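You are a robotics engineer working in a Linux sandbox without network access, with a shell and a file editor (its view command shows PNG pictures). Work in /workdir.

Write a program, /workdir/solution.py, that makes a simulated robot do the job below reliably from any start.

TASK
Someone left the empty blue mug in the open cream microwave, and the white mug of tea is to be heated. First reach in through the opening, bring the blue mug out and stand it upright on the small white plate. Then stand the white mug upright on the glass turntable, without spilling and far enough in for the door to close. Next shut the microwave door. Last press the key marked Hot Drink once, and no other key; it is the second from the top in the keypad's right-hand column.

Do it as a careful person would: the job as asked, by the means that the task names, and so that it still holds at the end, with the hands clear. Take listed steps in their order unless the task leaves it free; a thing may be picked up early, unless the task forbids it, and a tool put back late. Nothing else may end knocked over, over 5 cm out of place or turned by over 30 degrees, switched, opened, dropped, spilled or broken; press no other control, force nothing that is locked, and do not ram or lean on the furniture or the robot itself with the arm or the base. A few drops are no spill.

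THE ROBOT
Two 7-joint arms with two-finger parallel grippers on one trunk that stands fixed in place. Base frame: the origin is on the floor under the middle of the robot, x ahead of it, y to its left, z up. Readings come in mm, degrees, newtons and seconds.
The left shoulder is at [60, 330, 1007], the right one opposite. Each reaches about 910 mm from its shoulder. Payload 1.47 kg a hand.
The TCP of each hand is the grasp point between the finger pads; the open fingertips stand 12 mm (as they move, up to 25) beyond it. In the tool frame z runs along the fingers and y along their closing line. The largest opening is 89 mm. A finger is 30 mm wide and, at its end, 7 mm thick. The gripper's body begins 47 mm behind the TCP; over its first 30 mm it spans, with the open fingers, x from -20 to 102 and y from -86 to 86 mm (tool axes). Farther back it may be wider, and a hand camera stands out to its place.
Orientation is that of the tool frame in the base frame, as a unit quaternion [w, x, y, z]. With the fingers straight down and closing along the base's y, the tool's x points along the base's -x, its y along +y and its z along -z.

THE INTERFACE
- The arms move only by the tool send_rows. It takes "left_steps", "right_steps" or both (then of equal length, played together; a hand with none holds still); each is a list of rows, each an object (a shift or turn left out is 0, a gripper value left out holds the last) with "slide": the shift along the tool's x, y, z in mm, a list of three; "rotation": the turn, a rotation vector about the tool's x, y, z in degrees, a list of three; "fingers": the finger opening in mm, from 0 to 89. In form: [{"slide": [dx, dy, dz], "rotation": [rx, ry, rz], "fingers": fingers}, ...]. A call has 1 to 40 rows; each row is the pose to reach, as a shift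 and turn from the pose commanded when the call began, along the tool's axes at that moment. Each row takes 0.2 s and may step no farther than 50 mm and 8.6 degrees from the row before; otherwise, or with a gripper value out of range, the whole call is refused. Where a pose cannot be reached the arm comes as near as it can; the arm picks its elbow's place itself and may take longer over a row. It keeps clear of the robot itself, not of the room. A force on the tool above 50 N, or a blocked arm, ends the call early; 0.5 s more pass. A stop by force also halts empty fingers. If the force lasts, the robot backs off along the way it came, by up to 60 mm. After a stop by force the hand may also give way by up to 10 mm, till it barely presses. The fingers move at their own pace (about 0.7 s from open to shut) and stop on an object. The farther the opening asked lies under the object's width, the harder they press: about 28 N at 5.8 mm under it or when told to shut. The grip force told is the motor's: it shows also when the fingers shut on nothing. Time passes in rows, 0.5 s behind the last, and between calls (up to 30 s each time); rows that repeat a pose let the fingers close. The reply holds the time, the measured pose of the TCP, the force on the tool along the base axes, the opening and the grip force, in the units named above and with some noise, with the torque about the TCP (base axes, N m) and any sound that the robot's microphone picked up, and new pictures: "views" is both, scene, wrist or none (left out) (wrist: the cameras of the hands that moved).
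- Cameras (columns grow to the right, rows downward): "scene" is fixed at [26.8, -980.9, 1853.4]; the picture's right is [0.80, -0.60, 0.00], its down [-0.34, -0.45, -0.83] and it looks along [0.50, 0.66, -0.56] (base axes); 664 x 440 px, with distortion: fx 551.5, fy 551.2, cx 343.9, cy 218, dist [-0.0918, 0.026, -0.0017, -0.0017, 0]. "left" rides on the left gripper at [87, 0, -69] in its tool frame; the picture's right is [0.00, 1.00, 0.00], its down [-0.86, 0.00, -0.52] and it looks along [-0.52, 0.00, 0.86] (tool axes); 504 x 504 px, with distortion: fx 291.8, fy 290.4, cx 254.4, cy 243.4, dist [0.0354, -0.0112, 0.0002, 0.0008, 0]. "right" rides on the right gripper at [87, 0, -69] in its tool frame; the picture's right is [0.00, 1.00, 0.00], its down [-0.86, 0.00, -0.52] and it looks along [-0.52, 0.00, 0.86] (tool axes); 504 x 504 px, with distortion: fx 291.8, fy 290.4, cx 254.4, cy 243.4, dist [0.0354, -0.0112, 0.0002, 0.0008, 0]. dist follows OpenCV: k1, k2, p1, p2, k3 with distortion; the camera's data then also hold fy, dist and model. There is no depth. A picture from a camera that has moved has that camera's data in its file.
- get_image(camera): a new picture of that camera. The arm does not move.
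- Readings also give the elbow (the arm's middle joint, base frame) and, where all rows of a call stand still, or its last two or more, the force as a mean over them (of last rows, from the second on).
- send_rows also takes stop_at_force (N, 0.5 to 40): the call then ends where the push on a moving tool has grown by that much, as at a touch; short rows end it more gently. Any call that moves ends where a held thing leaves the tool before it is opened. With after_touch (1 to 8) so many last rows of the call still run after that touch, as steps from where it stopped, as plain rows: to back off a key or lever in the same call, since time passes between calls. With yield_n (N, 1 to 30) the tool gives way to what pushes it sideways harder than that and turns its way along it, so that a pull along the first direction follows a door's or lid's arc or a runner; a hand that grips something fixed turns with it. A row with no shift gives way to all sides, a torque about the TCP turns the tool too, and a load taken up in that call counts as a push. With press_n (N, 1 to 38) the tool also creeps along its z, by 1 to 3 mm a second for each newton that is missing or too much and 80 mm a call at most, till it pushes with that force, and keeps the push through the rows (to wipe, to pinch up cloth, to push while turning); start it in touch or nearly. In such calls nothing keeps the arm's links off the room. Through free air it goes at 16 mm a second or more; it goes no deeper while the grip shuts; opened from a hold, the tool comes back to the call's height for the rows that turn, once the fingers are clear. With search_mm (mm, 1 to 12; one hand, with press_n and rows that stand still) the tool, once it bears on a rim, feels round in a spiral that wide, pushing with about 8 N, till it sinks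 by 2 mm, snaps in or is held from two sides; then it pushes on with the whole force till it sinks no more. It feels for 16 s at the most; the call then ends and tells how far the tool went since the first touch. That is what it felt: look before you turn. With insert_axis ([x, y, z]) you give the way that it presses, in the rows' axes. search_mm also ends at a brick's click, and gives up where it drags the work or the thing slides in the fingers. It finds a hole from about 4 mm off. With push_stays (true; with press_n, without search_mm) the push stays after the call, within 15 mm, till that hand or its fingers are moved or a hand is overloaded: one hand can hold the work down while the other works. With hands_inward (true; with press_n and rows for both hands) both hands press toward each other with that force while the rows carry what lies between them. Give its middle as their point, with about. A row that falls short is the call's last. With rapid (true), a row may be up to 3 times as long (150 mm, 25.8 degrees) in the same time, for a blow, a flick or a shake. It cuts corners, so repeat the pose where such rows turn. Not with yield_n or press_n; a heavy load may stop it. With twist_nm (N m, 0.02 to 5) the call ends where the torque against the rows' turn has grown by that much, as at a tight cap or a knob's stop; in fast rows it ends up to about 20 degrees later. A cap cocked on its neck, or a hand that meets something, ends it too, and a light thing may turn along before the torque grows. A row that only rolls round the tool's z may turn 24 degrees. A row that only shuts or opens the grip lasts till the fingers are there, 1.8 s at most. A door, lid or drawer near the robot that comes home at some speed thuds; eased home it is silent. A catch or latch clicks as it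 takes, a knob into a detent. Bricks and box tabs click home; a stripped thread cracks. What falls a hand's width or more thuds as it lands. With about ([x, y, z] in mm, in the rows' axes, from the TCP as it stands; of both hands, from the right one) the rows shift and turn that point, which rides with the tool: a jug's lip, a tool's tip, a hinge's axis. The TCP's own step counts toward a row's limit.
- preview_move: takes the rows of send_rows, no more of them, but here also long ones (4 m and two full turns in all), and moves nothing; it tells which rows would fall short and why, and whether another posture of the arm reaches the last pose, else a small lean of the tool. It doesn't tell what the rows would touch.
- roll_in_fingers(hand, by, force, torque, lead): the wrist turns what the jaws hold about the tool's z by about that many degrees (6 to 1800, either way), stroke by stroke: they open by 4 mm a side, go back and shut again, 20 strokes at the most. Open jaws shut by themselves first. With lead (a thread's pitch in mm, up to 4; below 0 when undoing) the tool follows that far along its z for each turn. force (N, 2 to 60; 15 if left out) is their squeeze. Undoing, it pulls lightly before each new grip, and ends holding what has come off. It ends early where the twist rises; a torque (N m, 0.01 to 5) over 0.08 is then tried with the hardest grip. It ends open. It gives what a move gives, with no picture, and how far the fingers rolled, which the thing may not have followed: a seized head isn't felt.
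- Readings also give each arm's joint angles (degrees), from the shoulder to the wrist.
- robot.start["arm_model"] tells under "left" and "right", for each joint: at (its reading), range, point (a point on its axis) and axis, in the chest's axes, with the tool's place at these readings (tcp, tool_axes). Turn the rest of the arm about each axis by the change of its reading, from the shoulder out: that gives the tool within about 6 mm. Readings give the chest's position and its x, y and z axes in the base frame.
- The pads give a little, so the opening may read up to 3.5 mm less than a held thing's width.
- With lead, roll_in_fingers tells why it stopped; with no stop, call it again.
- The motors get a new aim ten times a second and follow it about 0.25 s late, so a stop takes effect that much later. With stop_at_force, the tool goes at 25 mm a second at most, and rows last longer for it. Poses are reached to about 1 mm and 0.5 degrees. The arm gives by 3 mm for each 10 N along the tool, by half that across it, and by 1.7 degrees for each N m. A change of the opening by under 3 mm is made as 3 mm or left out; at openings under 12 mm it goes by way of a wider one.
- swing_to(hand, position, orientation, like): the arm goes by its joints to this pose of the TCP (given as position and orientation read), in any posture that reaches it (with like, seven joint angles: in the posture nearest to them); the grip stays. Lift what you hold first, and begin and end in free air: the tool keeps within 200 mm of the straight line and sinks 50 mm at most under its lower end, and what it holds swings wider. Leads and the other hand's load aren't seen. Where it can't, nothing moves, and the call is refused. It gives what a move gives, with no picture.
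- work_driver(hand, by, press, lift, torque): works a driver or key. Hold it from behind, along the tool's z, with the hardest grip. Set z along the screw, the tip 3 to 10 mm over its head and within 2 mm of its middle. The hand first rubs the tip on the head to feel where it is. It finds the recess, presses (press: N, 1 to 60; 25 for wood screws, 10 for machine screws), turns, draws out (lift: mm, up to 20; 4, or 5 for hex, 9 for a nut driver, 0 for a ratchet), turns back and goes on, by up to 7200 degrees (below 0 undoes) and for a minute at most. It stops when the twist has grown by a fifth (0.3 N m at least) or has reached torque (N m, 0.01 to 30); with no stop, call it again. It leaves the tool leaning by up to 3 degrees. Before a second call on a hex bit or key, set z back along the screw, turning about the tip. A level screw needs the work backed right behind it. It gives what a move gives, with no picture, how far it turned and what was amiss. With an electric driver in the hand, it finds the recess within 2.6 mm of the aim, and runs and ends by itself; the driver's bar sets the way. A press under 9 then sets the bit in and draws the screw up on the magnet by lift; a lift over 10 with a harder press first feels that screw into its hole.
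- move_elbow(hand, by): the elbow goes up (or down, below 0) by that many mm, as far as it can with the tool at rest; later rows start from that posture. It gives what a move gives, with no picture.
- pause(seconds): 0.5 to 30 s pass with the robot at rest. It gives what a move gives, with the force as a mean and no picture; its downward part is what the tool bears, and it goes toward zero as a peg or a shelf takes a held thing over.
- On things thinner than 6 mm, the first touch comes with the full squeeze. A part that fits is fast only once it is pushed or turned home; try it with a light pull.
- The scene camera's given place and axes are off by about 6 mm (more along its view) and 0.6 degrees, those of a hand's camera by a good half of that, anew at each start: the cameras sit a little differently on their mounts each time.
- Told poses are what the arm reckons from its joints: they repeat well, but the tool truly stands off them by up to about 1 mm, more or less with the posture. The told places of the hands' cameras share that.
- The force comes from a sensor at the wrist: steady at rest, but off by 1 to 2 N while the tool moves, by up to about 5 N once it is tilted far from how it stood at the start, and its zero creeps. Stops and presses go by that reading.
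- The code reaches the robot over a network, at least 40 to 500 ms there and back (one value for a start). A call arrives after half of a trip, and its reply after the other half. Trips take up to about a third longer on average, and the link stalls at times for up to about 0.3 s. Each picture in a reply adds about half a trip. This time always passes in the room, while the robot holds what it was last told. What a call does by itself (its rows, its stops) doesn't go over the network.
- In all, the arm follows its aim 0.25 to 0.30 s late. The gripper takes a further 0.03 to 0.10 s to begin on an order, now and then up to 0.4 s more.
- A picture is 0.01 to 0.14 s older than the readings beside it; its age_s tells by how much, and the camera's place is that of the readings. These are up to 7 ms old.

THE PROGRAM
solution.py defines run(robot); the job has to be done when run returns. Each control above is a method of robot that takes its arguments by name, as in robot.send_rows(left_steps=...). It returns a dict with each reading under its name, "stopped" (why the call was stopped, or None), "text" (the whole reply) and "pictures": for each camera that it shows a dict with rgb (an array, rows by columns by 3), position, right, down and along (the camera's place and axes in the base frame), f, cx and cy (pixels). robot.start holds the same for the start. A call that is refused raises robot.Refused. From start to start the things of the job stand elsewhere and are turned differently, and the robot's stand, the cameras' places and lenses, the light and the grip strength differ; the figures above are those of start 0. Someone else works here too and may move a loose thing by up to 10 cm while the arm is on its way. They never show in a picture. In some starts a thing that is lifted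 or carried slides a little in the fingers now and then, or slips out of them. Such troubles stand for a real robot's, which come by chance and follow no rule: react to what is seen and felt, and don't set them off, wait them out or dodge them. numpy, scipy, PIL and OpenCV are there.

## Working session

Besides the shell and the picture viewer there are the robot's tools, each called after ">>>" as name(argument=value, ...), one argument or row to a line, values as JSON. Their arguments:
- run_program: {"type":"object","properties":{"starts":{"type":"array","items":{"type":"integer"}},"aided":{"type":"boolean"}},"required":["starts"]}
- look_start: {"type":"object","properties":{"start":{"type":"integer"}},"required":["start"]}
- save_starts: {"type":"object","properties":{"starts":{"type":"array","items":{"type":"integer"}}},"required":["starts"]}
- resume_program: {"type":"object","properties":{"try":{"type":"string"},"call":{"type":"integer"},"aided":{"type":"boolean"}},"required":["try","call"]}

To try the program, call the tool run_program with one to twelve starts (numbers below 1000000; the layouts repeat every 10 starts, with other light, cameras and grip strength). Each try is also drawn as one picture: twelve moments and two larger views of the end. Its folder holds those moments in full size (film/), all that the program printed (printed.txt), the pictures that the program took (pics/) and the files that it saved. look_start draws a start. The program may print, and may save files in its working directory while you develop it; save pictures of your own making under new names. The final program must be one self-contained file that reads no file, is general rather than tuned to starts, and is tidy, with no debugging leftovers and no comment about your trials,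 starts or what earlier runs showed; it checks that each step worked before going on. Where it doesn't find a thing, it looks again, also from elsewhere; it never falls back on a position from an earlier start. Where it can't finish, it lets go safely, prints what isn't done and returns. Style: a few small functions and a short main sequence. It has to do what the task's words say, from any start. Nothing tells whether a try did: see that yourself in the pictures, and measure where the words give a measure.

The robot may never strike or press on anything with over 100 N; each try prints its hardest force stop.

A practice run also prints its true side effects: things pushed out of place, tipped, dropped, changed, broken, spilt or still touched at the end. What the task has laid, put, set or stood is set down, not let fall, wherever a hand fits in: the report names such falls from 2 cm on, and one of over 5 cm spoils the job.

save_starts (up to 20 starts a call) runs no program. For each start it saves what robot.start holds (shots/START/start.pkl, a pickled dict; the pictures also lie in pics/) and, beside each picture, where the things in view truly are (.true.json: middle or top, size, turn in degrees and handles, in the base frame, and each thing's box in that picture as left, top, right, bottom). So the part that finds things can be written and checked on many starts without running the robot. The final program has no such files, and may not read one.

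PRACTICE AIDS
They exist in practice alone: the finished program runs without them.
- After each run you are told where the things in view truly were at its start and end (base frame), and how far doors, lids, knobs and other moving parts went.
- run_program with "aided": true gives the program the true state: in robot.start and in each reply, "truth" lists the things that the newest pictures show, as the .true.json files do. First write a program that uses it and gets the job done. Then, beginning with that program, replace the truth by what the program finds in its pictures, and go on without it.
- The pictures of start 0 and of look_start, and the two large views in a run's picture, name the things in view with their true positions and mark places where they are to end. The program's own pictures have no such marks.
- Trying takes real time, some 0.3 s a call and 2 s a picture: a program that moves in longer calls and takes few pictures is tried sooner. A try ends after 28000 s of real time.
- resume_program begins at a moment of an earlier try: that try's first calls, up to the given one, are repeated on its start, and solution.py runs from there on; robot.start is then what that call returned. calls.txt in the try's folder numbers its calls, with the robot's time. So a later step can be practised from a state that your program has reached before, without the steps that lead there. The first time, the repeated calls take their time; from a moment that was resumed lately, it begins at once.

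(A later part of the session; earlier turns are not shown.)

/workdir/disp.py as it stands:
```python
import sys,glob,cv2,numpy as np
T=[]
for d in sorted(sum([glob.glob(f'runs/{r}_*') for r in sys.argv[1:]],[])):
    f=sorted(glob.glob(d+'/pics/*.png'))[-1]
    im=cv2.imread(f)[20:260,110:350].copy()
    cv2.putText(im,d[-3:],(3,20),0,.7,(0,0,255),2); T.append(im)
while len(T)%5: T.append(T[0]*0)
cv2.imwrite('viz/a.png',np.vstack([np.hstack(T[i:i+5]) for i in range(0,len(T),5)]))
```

>>> run_program(
  starts=[720,731,742,753,764,775,786,797,808,819],
)

```text
start 720: the program ran to its end; ended at 411 s after 167 calls; force stops 0; side effects: none; picture: runs/038_start720/film.png
truly, at the start (base frame, mm): mug middle [813.0, 244.0, 996.0], turned -160.0 degrees; side plate middle [796.0, -323.0, 880.0], turned -83.0 degrees; mug middle [552.0, -201.0, 917.0], turned -118.0 degrees; microwave door middle [537.0, 447.0, 1039.0], turned to 90.0 degrees (shut 0.0, open 100.0); hot drink key middle [714.0, -17.0, 1068.0], slid to -0.0 (shut 0.0, open 1.0); reheat key middle [714.0, -17.0, 1094.0], slid to -0.0 (shut 0.0, open 1.0); power level key middle [715.0, 20.0, 1096.0], slid to -0.0 (shut 0.0, open 1.0); three key middle [714.0, 6.0, 1076.0], slid to -0.0 (shut 0.0, open 1.0); two key middle [715.0, 20.0, 1076.0], slid to -0.0 (shut 0.0, open 1.0); one key middle [715.0, 34.0, 1076.0], slid to -0.0 (shut 0.0, open 1.0); six key middle [714.0, 6.0, 1056.0], slid to -0.0 (shut 0.0, open 1.0); soup key middle [714.0, -17.0, 1045.0], slid to -0.0 (shut 0.0, open 1.0); five key middle [715.0, 20.0, 1056.0], slid to -0.0 (shut 0.0, open 1.0); four key middle [715.0, 34.0, 1056.0], slid to -0.0 (shut 0.0, open 1.0); nine key middle [714.0, 6.0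, 1035.0], slid to -0.0 (shut 0.0, open 1.0); baked potato key middle [714.0, -17.0, 1023.0], slid to -0.0 (shut 0.0, open 1.0)
truly, at the end (base frame, mm): mug middle [783.0, -313.0, 924.0], turned 149.0 degrees; side plate middle [796.0, -323.0, 880.0], turned -83.0 degrees; microwave door middle [738.0, 254.0, 1039.0], turned to 0.0 degrees (shut 0.0, open 100.0); hot drink key middle [714.0, -17.0, 1068.0], slid to -0.0 (shut 0.0, open 1.0)
truly, parts that move: microwave door turns from 0 (shut) to 100 (open) degrees: 90 at the start, -0 to 90 on the way, 0 at the end; hot drink key slides from 0 (shut) to 1 (open) mm: -0 at the start, -0 to -0 on the way, -0 at the end; reheat key slides from 0 (shut) to 1 (open) mm: -0 at the start, -0 to -0 on the way, -0 at the end; power level key slides from 0 (shut) to 1 (open) mm: -0 at the start, -0 to -0 on the way, -0 at the end; three key slides from 0 (shut) to 1 (open) mm: -0 at the start, -0 to -0 on the way, -0 at the end; two key slides from 0 (shut) to 1 (open) mm: -0 at the start, -0 to -0 on the way, -0 at the end; one key slides from 0 (shut) to 1 (open) mm: -0 at the start, -0 to -0 on the way, -0 at the end; six key slides from 0 (shut) to 1 (open) mm: -0 at the start, -0 to -0 on the way, -0 at the end

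start 731: the program ran to its end; ended at 582 s after 210 calls; force stops 0; side effects: none; picture: runs/038_start731/film.png
truly, at the start (base frame, mm): mug middle [763.0, 294.0, 996.0], turned -160.0 degrees; side plate middle [763.0, -216.0, 880.0], turned 73.0 degrees; mug middle [523.0, -188.0, 917.0], turned 126.0 degrees; microwave door middle [487.0, 497.0, 1039.0], turned to 90.0 degrees (shut 0.0, open 100.0); hot drink key middle [664.0, 33.0, 1068.0], slid to -0.0 (shut 0.0, open 1.0); reheat key middle [664.0, 33.0, 1094.0], slid to -0.0 (shut 0.0, open 1.0); power level key middle [665.0, 70.0, 1096.0], slid to -0.0 (shut 0.0, open 1.0); three key middle [664.0, 56.0, 1076.0], slid to -0.0 (shut 0.0, open 1.0); two key middle [665.0, 70.0, 1076.0], slid to -0.0 (shut 0.0, open 1.0); soup key middle [664.0, 33.0, 1045.0], slid to -0.0 (shut 0.0, open 1.0); six key middle [664.0, 56.0, 1056.0], slid to -0.0 (shut 0.0, open 1.0); one key middle [665.0, 84.0, 1076.0], slid to -0.0 (shut 0.0, open 1.0); five key middle [665.0, 70.0, 1056.0], slid to -0.0 (shut 0.0, open 1.0); nine key middle [664.0, 56.0, 1035.0], slid to -0.0 (shut 0.0, open 1.0); baked potato key middle [664.0, 33.0, 1023.0], slid to -0.0 (shut 0.0, open 1.0); four key middle [665.0, 84.0, 1056.0], slid to -0.0 (shut 0.0, open 1.0)
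truly, at the end (base frame, mm): mug middle [736.0, -211.0, 924.0], turned 157.0 degrees; side plate middle [763.0, -216.0, 880.0], turned 73.0 degrees; mug middle [821.0, 291.0, 996.0], turned 25.0 degrees; microwave turntable top [842.0, 307.0, 948.0], turned -90.0 degrees; microwave door middle [688.0, 304.0, 1039.0], turned to 0.0 degrees (shut 0.0, open 100.0); hot drink key middle [664.0, 33.0, 1068.0], slid to -0.0 (shut 0.0, open 1.0); left wall cupboard door middle [659.0, 325.0, 1758.0], turned to 0.0 degrees (shut 0.0, open 108.0)
truly, parts that move: microwave door turns from 0 (shut) to 100 (open) degrees: 90 at the start, -0 to 90 on the way, 0 at the end; hot drink key slides from 0 (shut) to 1 (open) mm: -0 at the start, -0 to -0 on the way, -0 at the end; reheat key slides from 0 (shut) to 1 (open) mm: -0 at the start, -0 to -0 on the way, -0 at the end; power level key slides from 0 (shut) to 1 (open) mm: -0 at the start, -0 to -0 on the way, -0 at the end; three key slides from 0 (shut) to 1 (open) mm: -0 at the start, -0 to -0 on the way, -0 at the end; two key slides from 0 (shut) to 1 (open) mm: -0 at the start, -0 to -0 on the way, -0 at the end; soup key slides from 0 (shut) to 1 (open) mm: -0 at the start, -0 to -0 on the way, -0 at the end; six key slides from 0 (shut) to 1 (open) mm: -0 at the start, -0 to -0 on the way, -0 at the end
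Taking a new hold: the mug did not come up with the hand
Taking a new hold: the mug did not come up with the hand

start 742: the program ran to its end; ended at 388 s after 163 calls; force stops 0; side effects: none; picture: runs/038_start742/film.png
truly, at the start (base frame, mm): mug middle [763.0, 294.0, 996.0], turned -160.0 degrees; side plate middle [801.0, -256.0, 880.0], turned 73.0 degrees; mug middle [552.0, -119.0, 917.0], turned 81.0 degrees; microwave door middle [487.0, 497.0, 1039.0], turned to 90.0 degrees (shut 0.0, open 100.0); hot drink key middle [664.0, 33.0, 1068.0], slid to -0.0 (shut 0.0, open 1.0); reheat key middle [664.0, 33.0, 1094.0], slid to -0.0 (shut 0.0, open 1.0); power level key middle [665.0, 70.0, 1096.0], slid to -0.0 (shut 0.0, open 1.0); three key middle [664.0, 56.0, 1076.0], slid to -0.0 (shut 0.0, open 1.0); soup key middle [664.0, 33.0, 1045.0], slid to -0.0 (shut 0.0, open 1.0); two key middle [665.0, 70.0, 1076.0], slid to -0.0 (shut 0.0, open 1.0); six key middle [664.0, 56.0, 1056.0], slid to -0.0 (shut 0.0, open 1.0); one key middle [665.0, 84.0, 1076.0], slid to -0.0 (shut 0.0, open 1.0); five key middle [665.0, 70.0, 1056.0], slid to -0.0 (shut 0.0, open 1.0); baked potato key middle [664.0, 33.0, 1023.0], slid to -0.0 (shut 0.0, open 1.0); nine key middle [664.0, 56.0, 1035.0], slid to -0.0 (shut 0.0, open 1.0); four key middle [665.0, 84.0, 1056.0], slid to -0.0 (shut 0.0, open 1.0)
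truly, at the end (base frame, mm): mug middle [786.0, -248.0, 924.0], turned 151.0 degrees; side plate middle [801.0, -256.0, 880.0], turned 73.0 degrees; mug middle [820.0, 290.0, 996.0], turned 29.0 degrees; microwave door middle [688.0, 304.0, 1039.0], turned to 0.0 degrees (shut 0.0, open 100.0); hot drink key middle [664.0, 33.0, 1068.0], slid to -0.0 (shut 0.0, open 1.0); left wall cupboard door middle [659.0, 325.0, 1758.0], turned to 0.0 degrees (shut 0.0, open 108.0)
truly, parts that move: microwave door turns from 0 (shut) to 100 (open) degrees: 90 at the start, -0 to 90 on the way, 0 at the end; hot drink key slides from 0 (shut) to 1 (open) mm: -0 at the start, -0 to -0 on the way, -0 at the end; reheat key slides from 0 (shut) to 1 (open) mm: -0 at the start, -0 to -0 on the way, -0 at the end; power level key slides from 0 (shut) to 1 (open) mm: -0 at the start, -0 to -0 on the way, -0 at the end; three key slides from 0 (shut) to 1 (open) mm: -0 at the start, -0 to -0 on the way, -0 at the end; soup key slides from 0 (shut) to 1 (open) mm: -0 at the start, -0 to -0 on the way, -0 at the end; two key slides from 0 (shut) to 1 (open) mm: -0 at the start, -0 to -0 on the way, -0 at the end; six key slides from 0 (shut) to 1 (open) mm: -0 at the start, -0 to -0 on the way, -0 at the end

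start 753: the program ran to its end; ended at 373 s after 167 calls; force stops 0; side effects: none; picture: runs/038_start753/film.png
truly, at the start (base frame, mm): mug middle [863.0, 294.0, 996.0], turned -160.0 degrees; side plate middle [830.0, -226.0, 880.0], turned -180.0 degrees; mug middle [610.0, -171.0, 917.0], turned 142.0 degrees; microwave door middle [587.0, 497.0, 1039.0], turned to 90.0 degrees (shut 0.0, open 100.0); hot drink key middle [764.0, 33.0, 1068.0], slid to -0.0 (shut 0.0, open 1.0); reheat key middle [764.0, 33.0, 1094.0], slid to -0.0 (shut 0.0, open 1.0); power level key middle [765.0, 70.0, 1096.0], slid to -0.0 (shut 0.0, open 1.0); three key middle [764.0, 56.0, 1076.0], slid to -0.0 (shut 0.0, open 1.0); soup key middle [764.0, 33.0, 1045.0], slid to -0.0 (shut 0.0, open 1.0); two key middle [765.0, 70.0, 1076.0], slid to -0.0 (shut 0.0, open 1.0); six key middle [764.0, 56.0, 1056.0], slid to -0.0 (shut 0.0, open 1.0); one key middle [765.0, 84.0, 1076.0], slid to -0.0 (shut 0.0, open 1.0)
truly, at the end (base frame, mm): mug middle [814.0, -219.0, 924.0], turned 158.0 degrees; side plate middle [830.0, -226.0, 880.0], turned -180.0 degrees; mug middle [921.0, 289.0, 996.0], turned 22.0 degrees; microwave door middle [788.0, 304.0, 1039.0], turned to 0.0 degrees (shut 0.0, open 100.0); hot drink key middle [764.0, 33.0, 1068.0], slid to -0.0 (shut 0.0, open 1.0)
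truly, parts that move: microwave door turns from 0 (shut) to 100 (open) degrees: 90 at the start, -0 to 90 on the way, 0 at the end; hot drink key slides from 0 (shut) to 1 (open) mm: -0 at the start, -0 to -0 on the way, -0 at the end; reheat key slides from 0 (shut) to 1 (open) mm: -0 at the start, -0 to -0 on the way, -0 at the end; power level key slides from 0 (shut) to 1 (open) mm: -0 at the start, -0 to -0 on the way, -0 at the end; three key slides from 0 (shut) to 1 (open) mm: -0 at the start, -0 to -0 on the way, -0 at the end; soup key slides from 0 (shut) to 1 (open) mm: -0 at the start, -0 to -0 on the way, -0 at the end; two key slides from 0 (shut) to 1 (open) mm: -0 at the start, -0 to -0 on the way, -0 at the end; six key slides from 0 (shut) to 1 (open) mm: -0 at the start, -0 to -0 on the way, -0 at the end

start 764: the program ran to its end; ended at 453 s after 180 calls; force stops 0; side effects: none; picture: runs/038_start764/film.png
truly, at the start (base frame, mm): mug middle [763.0, 294.0, 996.0], turned -160.0 degrees; side plate middle [756.0, -203.0, 880.0], turned -8.0 degrees; mug middle [543.0, -115.0, 917.0], turned 148.0 degrees; microwave turntable top [842.0, 307.0, 948.0], turned -90.0 degrees; microwave door middle [487.0, 497.0, 1039.0], turned to 90.0 degrees (shut 0.0, open 100.0); hot drink key middle [664.0, 33.0, 1068.0], slid to -0.0 (shut 0.0, open 1.0); reheat key middle [664.0, 33.0, 1094.0], slid to -0.0 (shut 0.0, open 1.0); power level key middle [665.0, 70.0, 1096.0], slid to -0.0 (shut 0.0, open 1.0); three key middle [664.0, 56.0, 1076.0], slid to -0.0 (shut 0.0, open 1.0); two key middle [665.0, 70.0, 1076.0], slid to -0.0 (shut 0.0, open 1.0); soup key middle [664.0, 33.0, 1045.0], slid to -0.0 (shut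 0.0, open 1.0); six key middle [664.0, 56.0, 1056.0], slid to -0.0 (shut 0.0, open 1.0); one key middle [665.0, 84.0, 1076.0], slid to -0.0 (shut 0.0, open 1.0); five key middle [665.0, 70.0, 1056.0], slid to -0.0 (shut 0.0, open 1.0); baked potato key middle [664.0, 33.0, 1023.0], slid to -0.0 (shut 0.0, open 1.0); nine key middle [664.0, 56.0, 1035.0], slid to -0.0 (shut 0.0, open 1.0)
truly, at the end (base frame, mm): mug middle [744.0, -204.0, 924.0], turned -170.0 degrees; side plate middle [756.0, -203.0, 880.0], turned -8.0 degrees; mug middle [821.0, 288.0, 996.0], turned 26.0 degrees; microwave door middle [688.0, 304.0, 1039.0], turned to 0.0 degrees (shut 0.0, open 100.0); hot drink key middle [664.0, 33.0, 1068.0], slid to -0.0 (shut 0.0, open 1.0); left wall cupboard door middle [659.0, 325.0, 1758.0], turned to 0.0 degrees (shut 0.0, open 108.0)
truly, parts that move: microwave door turns from 0 (shut) to 100 (open) degrees: 90 at the start, -0 to 90 on the way, 0 at the end; hot drink key slides from 0 (shut) to 1 (open) mm: -0 at the start, -0 to -0 on the way, -0 at the end; reheat key slides from 0 (shut) to 1 (open) mm: -0 at the start, -0 to -0 on the way, -0 at the end; power level key slides from 0 (shut) to 1 (open) mm: -0 at the start, -0 to -0 on the way, -0 at the end; three key slides from 0 (shut) to 1 (open) mm: -0 at the start, -0 to -0 on the way, -0 at the end; two key slides from 0 (shut) to 1 (open) mm: -0 at the start, -0 to -0 on the way, -0 at the end; soup key slides from 0 (shut) to 1 (open) mm: -0 at the start, -0 to -0 on the way, -0 at the end; six key slides from 0 (shut) to 1 (open) mm: -0 at the start, -0 to -0 on the way, -0 at the end
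Taking a new hold: stopped in row 8 (right hand): the held thing left the tool; the commanded pose is now the measured one

start 775: the program ran to its end; ended at 461 s after 190 calls; force stops 0; side effects: none; picture: runs/038_start775/film.png
truly, at the start (base frame, mm): mug middle [863.0, 194.0, 996.0], turned -160.0 degrees; side plate middle [961.0, -299.0, 880.0], turned 107.0 degrees; mug middle [746.0, -202.0, 917.0], turned 77.0 degrees; microwave door middle [587.0, 397.0, 1039.0], turned to 90.0 degrees (shut 0.0, open 100.0); hot drink key middle [764.0, -67.0, 1068.0], slid to -0.0 (shut 0.0, open 1.0); reheat key middle [764.0, -67.0, 1094.0], slid to -0.0 (shut 0.0, open 1.0); power level key middle [765.0, -30.0, 1096.0], slid to -0.0 (shut 0.0, open 1.0); three key middle [764.0, -44.0, 1076.0], slid to -0.0 (shut 0.0, open 1.0); two key middle [765.0, -30.0, 1076.0], slid to -0.0 (shut 0.0, open 1.0); soup key middle [764.0, -67.0, 1045.0], slid to -0.0 (shut 0.0, open 1.0); six key middle [764.0, -44.0, 1056.0], slid to -0.0 (shut 0.0, open 1.0); one key middle [765.0, -16.0, 1076.0], slid to -0.0 (shut 0.0, open 1.0); five key middle [765.0, -30.0, 1056.0], slid to -0.0 (shut 0.0, open 1.0); four key middle [765.0, -16.0, 1056.0], slid to -0.0 (shut 0.0, open 1.0); nine key middle [764.0, -44.0, 1035.0], slid to -0.0 (shut 0.0, open 1.0); baked potato key middle [764.0, -67.0, 1023.0], slid to -0.0 (shut 0.0, open 1.0)
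truly, at the end (base frame, mm): mug middle [952.0, -314.0, 924.0], turned -144.0 degrees; side plate middle [961.0, -299.0, 880.0], turned 107.0 degrees; mug middle [923.0, 220.0, 996.0], turned 40.0 degrees; microwave door middle [788.0, 204.0, 1039.0], turned to 0.0 degrees (shut 0.0, open 100.0); hot drink key middle [764.0, -67.0, 1068.0], slid to -0.0 (shut 0.0, open 1.0)
truly, parts that move: microwave door turns from 0 (shut) to 100 (open) degrees: 90 at the start, -0 to 90 on the way, 0 at the end; hot drink key slides from 0 (shut) to 1 (open) mm: -0 at the start, -0 to -0 on the way, -0 at the end; reheat key slides from 0 (shut) to 1 (open) mm: -0 at the start, -0 to -0 on the way, -0 at the end; power level key slides from 0 (shut) to 1 (open) mm: -0 at the start, -0 to -0 on the way, -0 at the end; three key slides from 0 (shut) to 1 (open) mm: -0 at the start, -0 to -0 on the way, -0 at the end; two key slides from 0 (shut) to 1 (open) mm: -0 at the start, -0 to -0 on the way, -0 at the end; soup key slides from 0 (shut) to 1 (open) mm: -0 at the start, -0 to -0 on the way, -0 at the end; six key slides from 0 (shut) to 1 (open) mm: -0 at the start, -0 to -0 on the way, -0 at the end

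start 786: the program ran to its end; ended at 353 s after 149 calls; force stops 0; side effects: none; picture: runs/038_start786/film.png
truly, at the start (base frame, mm): mug middle [763.0, 194.0, 996.0], turned -160.0 degrees; side plate middle [943.0, -307.0, 880.0], turned 78.0 degrees; mug middle [580.0, -130.0, 917.0], turned -127.0 degrees; microwave door middle [487.0, 397.0, 1039.0], turned to 90.0 degrees (shut 0.0, open 100.0); hot drink key middle [664.0, -67.0, 1068.0], slid to -0.0 (shut 0.0, open 1.0); reheat key middle [664.0, -67.0, 1094.0], slid to -0.0 (shut 0.0, open 1.0); power level key middle [665.0, -30.0, 1096.0], slid to -0.0 (shut 0.0, open 1.0); three key middle [664.0, -44.0, 1076.0], slid to -0.0 (shut 0.0, open 1.0); two key middle [665.0, -30.0, 1076.0], slid to -0.0 (shut 0.0, open 1.0); one key middle [665.0, -16.0, 1076.0], slid to -0.0 (shut 0.0, open 1.0); six key middle [664.0, -44.0, 1056.0], slid to -0.0 (shut 0.0, open 1.0); five key middle [665.0, -30.0, 1056.0], slid to -0.0 (shut 0.0, open 1.0); four key middle [665.0, -16.0, 1056.0], slid to -0.0 (shut 0.0, open 1.0); soup key middle [664.0, -67.0, 1045.0], slid to -0.0 (shut 0.0, open 1.0); nine key middle [664.0, -44.0, 1035.0], slid to -0.0 (shut 0.0, open 1.0); eight key middle [665.0, -30.0, 1035.0], slid to -0.0 (shut 0.0, open 1.0)
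truly, at the end (base frame, mm): mug middle [927.0, -298.0, 924.0], turned 159.0 degrees; side plate middle [943.0, -307.0, 880.0], turned 78.0 degrees; mug middle [823.0, 175.0, 996.0], turned -30.0 degrees; microwave door middle [688.0, 204.0, 1039.0], turned to 0.0 degrees (shut 0.0, open 100.0); hot drink key middle [664.0, -67.0, 1068.0], slid to -0.0 (shut 0.0, open 1.0); left wall cupboard door middle [659.0, 225.0, 1758.0], turned to 0.0 degrees (shut 0.0, open 108.0)
truly, parts that move: microwave door turns from 0 (shut) to 100 (open) degrees: 90 at the start, -0 to 90 on the way, 0 at the end; hot drink key slides from 0 (shut) to 1 (open) mm: -0 at the start, -0 to -0 on the way, -0 at the end; reheat key slides from 0 (shut) to 1 (open) mm: -0 at the start, -0 to -0 on the way, -0 at the end; power level key slides from 0 (shut) to 1 (open) mm: -0 at the start, -0 to -0 on the way, -0 at the end; three key slides from 0 (shut) to 1 (open) mm: -0 at the start, -0 to -0 on the way, -0 at the end; two key slides from 0 (shut) to 1 (open) mm: -0 at the start, -0 to -0 on the way, -0 at the end; one key slides from 0 (shut) to 1 (open) mm: -0 at the start, -0 to -0 on the way, -0 at the end; six key slides from 0 (shut) to 1 (open) mm: -0 at the start, -0 to -0 on the way, -0 at the end

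start 797: the program ran to its end; ended at 498 s after 193 calls; force stops 0; side effects: none; picture: runs/038_start797/film.png
truly, at the start (base frame, mm): mug middle [863.0, 194.0, 996.0], turned -160.0 degrees; side plate middle [931.0, -291.0, 880.0], turned -130.0 degrees; mug middle [656.0, -118.0, 917.0], turned 146.0 degrees; microwave door middle [587.0, 397.0, 1039.0], turned to 90.0 degrees (shut 0.0, open 100.0); hot drink key middle [764.0, -67.0, 1068.0], slid to -0.0 (shut 0.0, open 1.0)
truly, at the end (base frame, mm): mug middle [917.0, -290.0, 924.0], turned 178.0 degrees; side plate middle [931.0, -291.0, 880.0], turned -130.0 degrees; mug middle [922.0, 200.0, 996.0], turned -31.0 degrees; microwave door middle [788.0, 204.0, 1039.0], turned to 0.0 degrees (shut 0.0, open 100.0); hot drink key middle [764.0, -67.0, 1068.0], slid to -0.0 (shut 0.0, open 1.0)
truly, parts that move: microwave door turns from 0 (shut) to 100 (open) degrees: 90 at the start, -0 to 90 on the way, 0 at the end; hot drink key slides from 0 (shut) to 1 (open) mm: -0 at the start, -0 to -0 on the way, -0 at the end; one key slides from 0 (shut) to 1 (open) mm: -0 at the start, -0 to -0 on the way, -0 at the end; power level key slides from 0 (shut) to 1 (open) mm: -0 at the start, -0 to -0 on the way, -0 at the end; two key slides from 0 (shut) to 1 (open) mm: -0 at the start, -0 to -0 on the way, -0 at the end; four key slides from 0 (shut) to 1 (open) mm: -0 at the start, -0 to -0 on the way, -0 at the end; three key slides from 0 (shut) to 1 (open) mm: -0 at the start, -0 to -0 on the way, -0 at the end; five key slides from 0 (shut) to 1 (open) mm: -0 at the start, -0 to -0 on the way, -0 at the end

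start 808: the program ran to its end; ended at 308 s after 140 calls; force stops 0; side effects: none; picture: runs/038_start808/film.png
truly, at the start (base frame, mm): mug middle [473.0, 748.0, 996.0], turned -115.0 degrees; side plate middle [915.0, 371.0, 880.0], turned -114.0 degrees; mug middle [565.0, 324.0, 917.0], turned 113.0 degrees; microwave door middle [134.0, 696.0, 1039.0], turned to 90.0 degrees (shut 0.0, open 100.0); hot drink key middle [587.0, 493.0, 1068.0], slid to -0.0 (shut 0.0, open 1.0); one key middle [552.0, 530.0, 1076.0], slid to -0.0 (shut 0.0, open 1.0); power level key middle [562.0, 520.0, 1096.0], slid to -0.0 (shut 0.0, open 1.0); four key middle [552.0, 530.0, 1056.0], slid to -0.0 (shut 0.0, open 1.0); two key middle [562.0, 520.0, 1076.0], slid to -0.0 (shut 0.0, open 1.0)
truly, at the end (base frame, mm): mug middle [897.0, 362.0, 924.0], turned -154.0 degrees; side plate middle [915.0, 371.0, 880.0], turned -114.0 degrees; microwave door middle [412.0, 702.0, 1039.0], turned to 0.0 degrees (shut 0.0, open 100.0); hot drink key middle [587.0, 493.0, 1068.0], slid to -0.0 (shut 0.0, open 1.0); power level key middle [562.0, 520.0, 1096.0], slid to -0.0 (shut 0.0, open 1.0); reheat key middle [587.0, 493.0, 1094.0], slid to -0.0 (shut 0.0, open 1.0); three key middle [571.0, 510.0, 1076.0], slid to -0.0 (shut 0.0, open 1.0); two key middle [562.0, 520.0, 1076.0], slid to -0.0 (shut 0.0, open 1.0); one key middle [552.0, 530.0, 1076.0], slid to -0.0 (shut 0.0, open 1.0); six key middle [571.0, 510.0, 1056.0], slid to -0.0 (shut 0.0, open 1.0); five key middle [562.0, 520.0, 1056.0], slid to -0.0 (shut 0.0, open 1.0); four key middle [552.0, 530.0, 1056.0], slid to -0.0 (shut 0.0, open 1.0); soup key middle [587.0, 493.0,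 1045.0], slid to -0.0 (shut 0.0, open 1.0); nine key middle [571.0, 510.0, 1035.0], slid to -0.0 (shut 0.0, open 1.0); eight key middle [562.0, 520.0, 1035.0], slid to -0.0 (shut 0.0, open 1.0); seven key middle [552.0, 530.0, 1035.0], slid to -0.0 (shut 0.0, open 1.0)
truly, parts that move: microwave door turns from 0 (shut) to 100 (open) degrees: 90 at the start, -0 to 90 on the way, 0 at the end; hot drink key slides from 0 (shut) to 1 (open) mm: -0 at the start, -0 to -0 on the way, -0 at the end; one key slides from 0 (shut) to 1 (open) mm: -0 at the start, -0 to -0 on the way, -0 at the end; power level key slides from 0 (shut) to 1 (open) mm: -0 at the start, -0 to -0 on the way, -0 at the end; four key slides from 0 (shut) to 1 (open) mm: -0 at the start, -0 to -0 on the way, -0 at the end; two key slides from 0 (shut) to 1 (open) mm: -0 at the start, -0 to -0 on the way, -0 at the end; three key slides from 0 (shut) to 1 (open) mm: -0 at the start, -0 to -0 on the way, -0 at the end; five key slides from 0 (shut) to 1 (open) mm: -0 at the start, -0 to -0 on the way, -0 at the end

start 819: the program ran to its end; ended at 435 s after 177 calls; force stops 0; side effects: none; picture: runs/038_start819/film.png
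truly, at the start (base frame, mm): mug middle [763.0, 294.0, 996.0], turned -160.0 degrees; side plate middle [935.0, -266.0, 880.0], turned -176.0 degrees; mug middle [574.0, -90.0, 917.0], turned -97.0 degrees; microwave turntable top [842.0, 307.0, 948.0], turned -90.0 degrees; microwave door middle [487.0, 497.0, 1039.0], turned to 90.0 degrees (shut 0.0, open 100.0); hot drink key middle [664.0, 33.0, 1068.0], slid to -0.0 (shut 0.0, open 1.0); reheat key middle [664.0, 33.0, 1094.0], slid to -0.0 (shut 0.0, open 1.0); power level key middle [665.0, 70.0, 1096.0], slid to -0.0 (shut 0.0, open 1.0); three key middle [664.0, 56.0, 1076.0], slid to -0.0 (shut 0.0, open 1.0); soup key middle [664.0, 33.0, 1045.0], slid to -0.0 (shut 0.0, open 1.0); two key middle [665.0, 70.0, 1076.0], slid to -0.0 (shut 0.0, open 1.0); six key middle [664.0, 56.0, 1056.0], slid to -0.0 (shut 0.0, open 1.0); one key middle [665.0, 84.0, 1076.0], slid to -0.0 (shut 0.0, open 1.0); five key middle [665.0, 70.0, 1056.0], slid to -0.0 (shut 0.0, open 1.0); baked potato key middle [664.0, 33.0, 1023.0], slid to -0.0 (shut 0.0, open 1.0); nine key middle [664.0, 56.0, 1035.0], slid to -0.0 (shut 0.0, open 1.0)
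truly, at the end (base frame, mm): mug middle [919.0, -268.0, 924.0], turned 173.0 degrees; side plate middle [935.0, -266.0, 880.0], turned -176.0 degrees; mug middle [822.0, 281.0, 996.0], turned 0.0 degrees; microwave door middle [688.0, 304.0, 1039.0], turned to 0.0 degrees (shut 0.0, open 100.0); hot drink key middle [664.0, 33.0, 1068.0], slid to -0.0 (shut 0.0, open 1.0); left wall cupboard door middle [659.0, 325.0, 1758.0], turned to 0.0 degrees (shut 0.0, open 108.0)
truly, parts that move: microwave door turns from 0 (shut) to 100 (open) degrees: 90 at the start, -0 to 90 on the way, 0 at the end; hot drink key slides from 0 (shut) to 1 (open) mm: -0 at the start, -0 to -0 on the way, -0 at the end; reheat key slides from 0 (shut) to 1 (open) mm: -0 at the start, -0 to -0 on the way, -0 at the end; power level key slides from 0 (shut) to 1 (open) mm: -0 at the start, -0 to -0 on the way, -0 at the end; three key slides from 0 (shut) to 1 (open) mm: -0 at the start, -0 to -0 on the way, -0 at the end; soup key slides from 0 (shut) to 1 (open) mm: -0 at the start, -0 to -0 on the way, -0 at the end; two key slides from 0 (shut) to 1 (open) mm: -0 at the start, -0 to -0 on the way, -0 at the end; six key slides from 0 (shut) to 1 (open) mm: -0 at the start, -0 to -0 on the way, -0 at the end
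Taking a new hold: the mug did not come up with the hand
```

```bash
cd /workdir && rm -f viz/a.png && python disp.py 038 && cmp solution.py final_v4.py && grep -cE 'NOTE|open\(|pickle|truth|imwrite' solution.py
```

```text
0
```

View /workdir/viz/a.png

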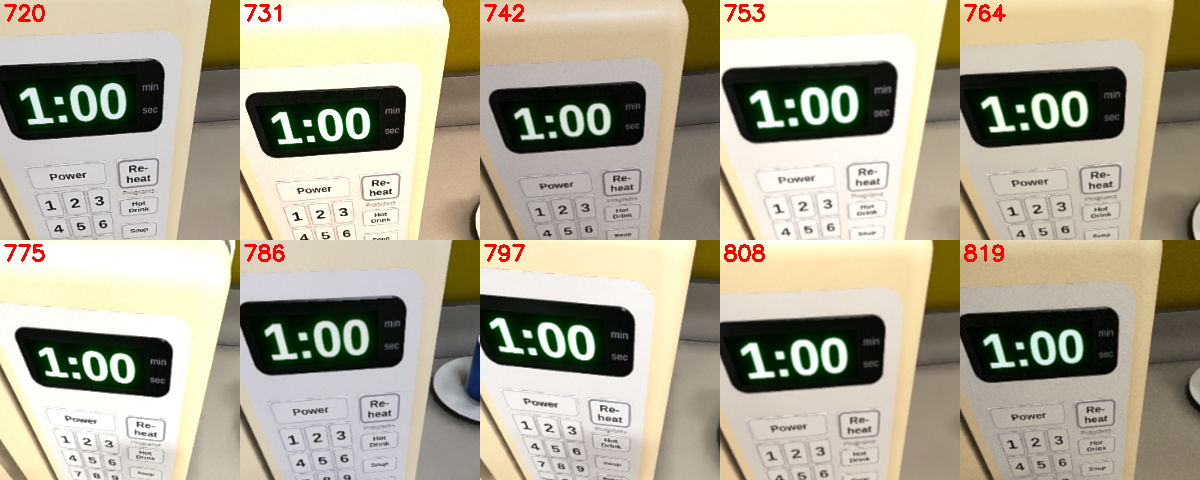

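```bash
cd /workdir && rm -f viz/a.png viz/c.png && python - <<'E'
import glob,cv2,numpy as np
g=lambda r:sorted(glob.glob(f'runs/038_start{r}/pics/*.png'))
def t(f,s):
    im=cv2.resize(cv2.imread(f),(110,110),interpolation=cv2.INTER_AREA); cv2.putText(im,s,(2,12),0,.4,(0,255,0)); return im
T=[t(g(r)[-3],str(r)) for r in (720,808)]+[t(f,f.split('/')[-1][:5]) for f in g(764)[19:41]]
cv2.imwrite('viz/c.png',np.vstack([np.hstack(T[i:i+8]) for i in (0,8,16)]))
E
```

```text
(no output)
```

View /workdir/viz/c.png

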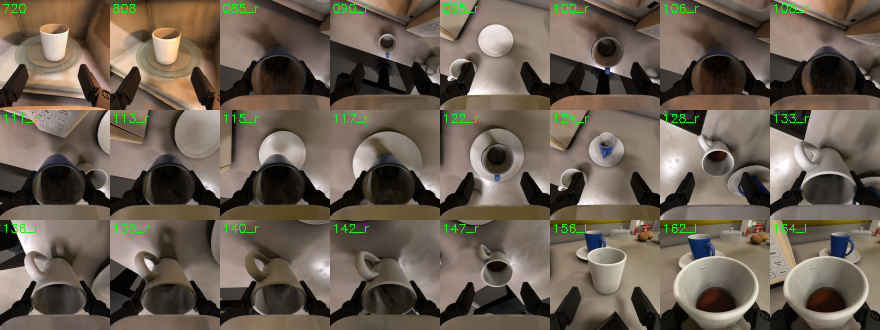

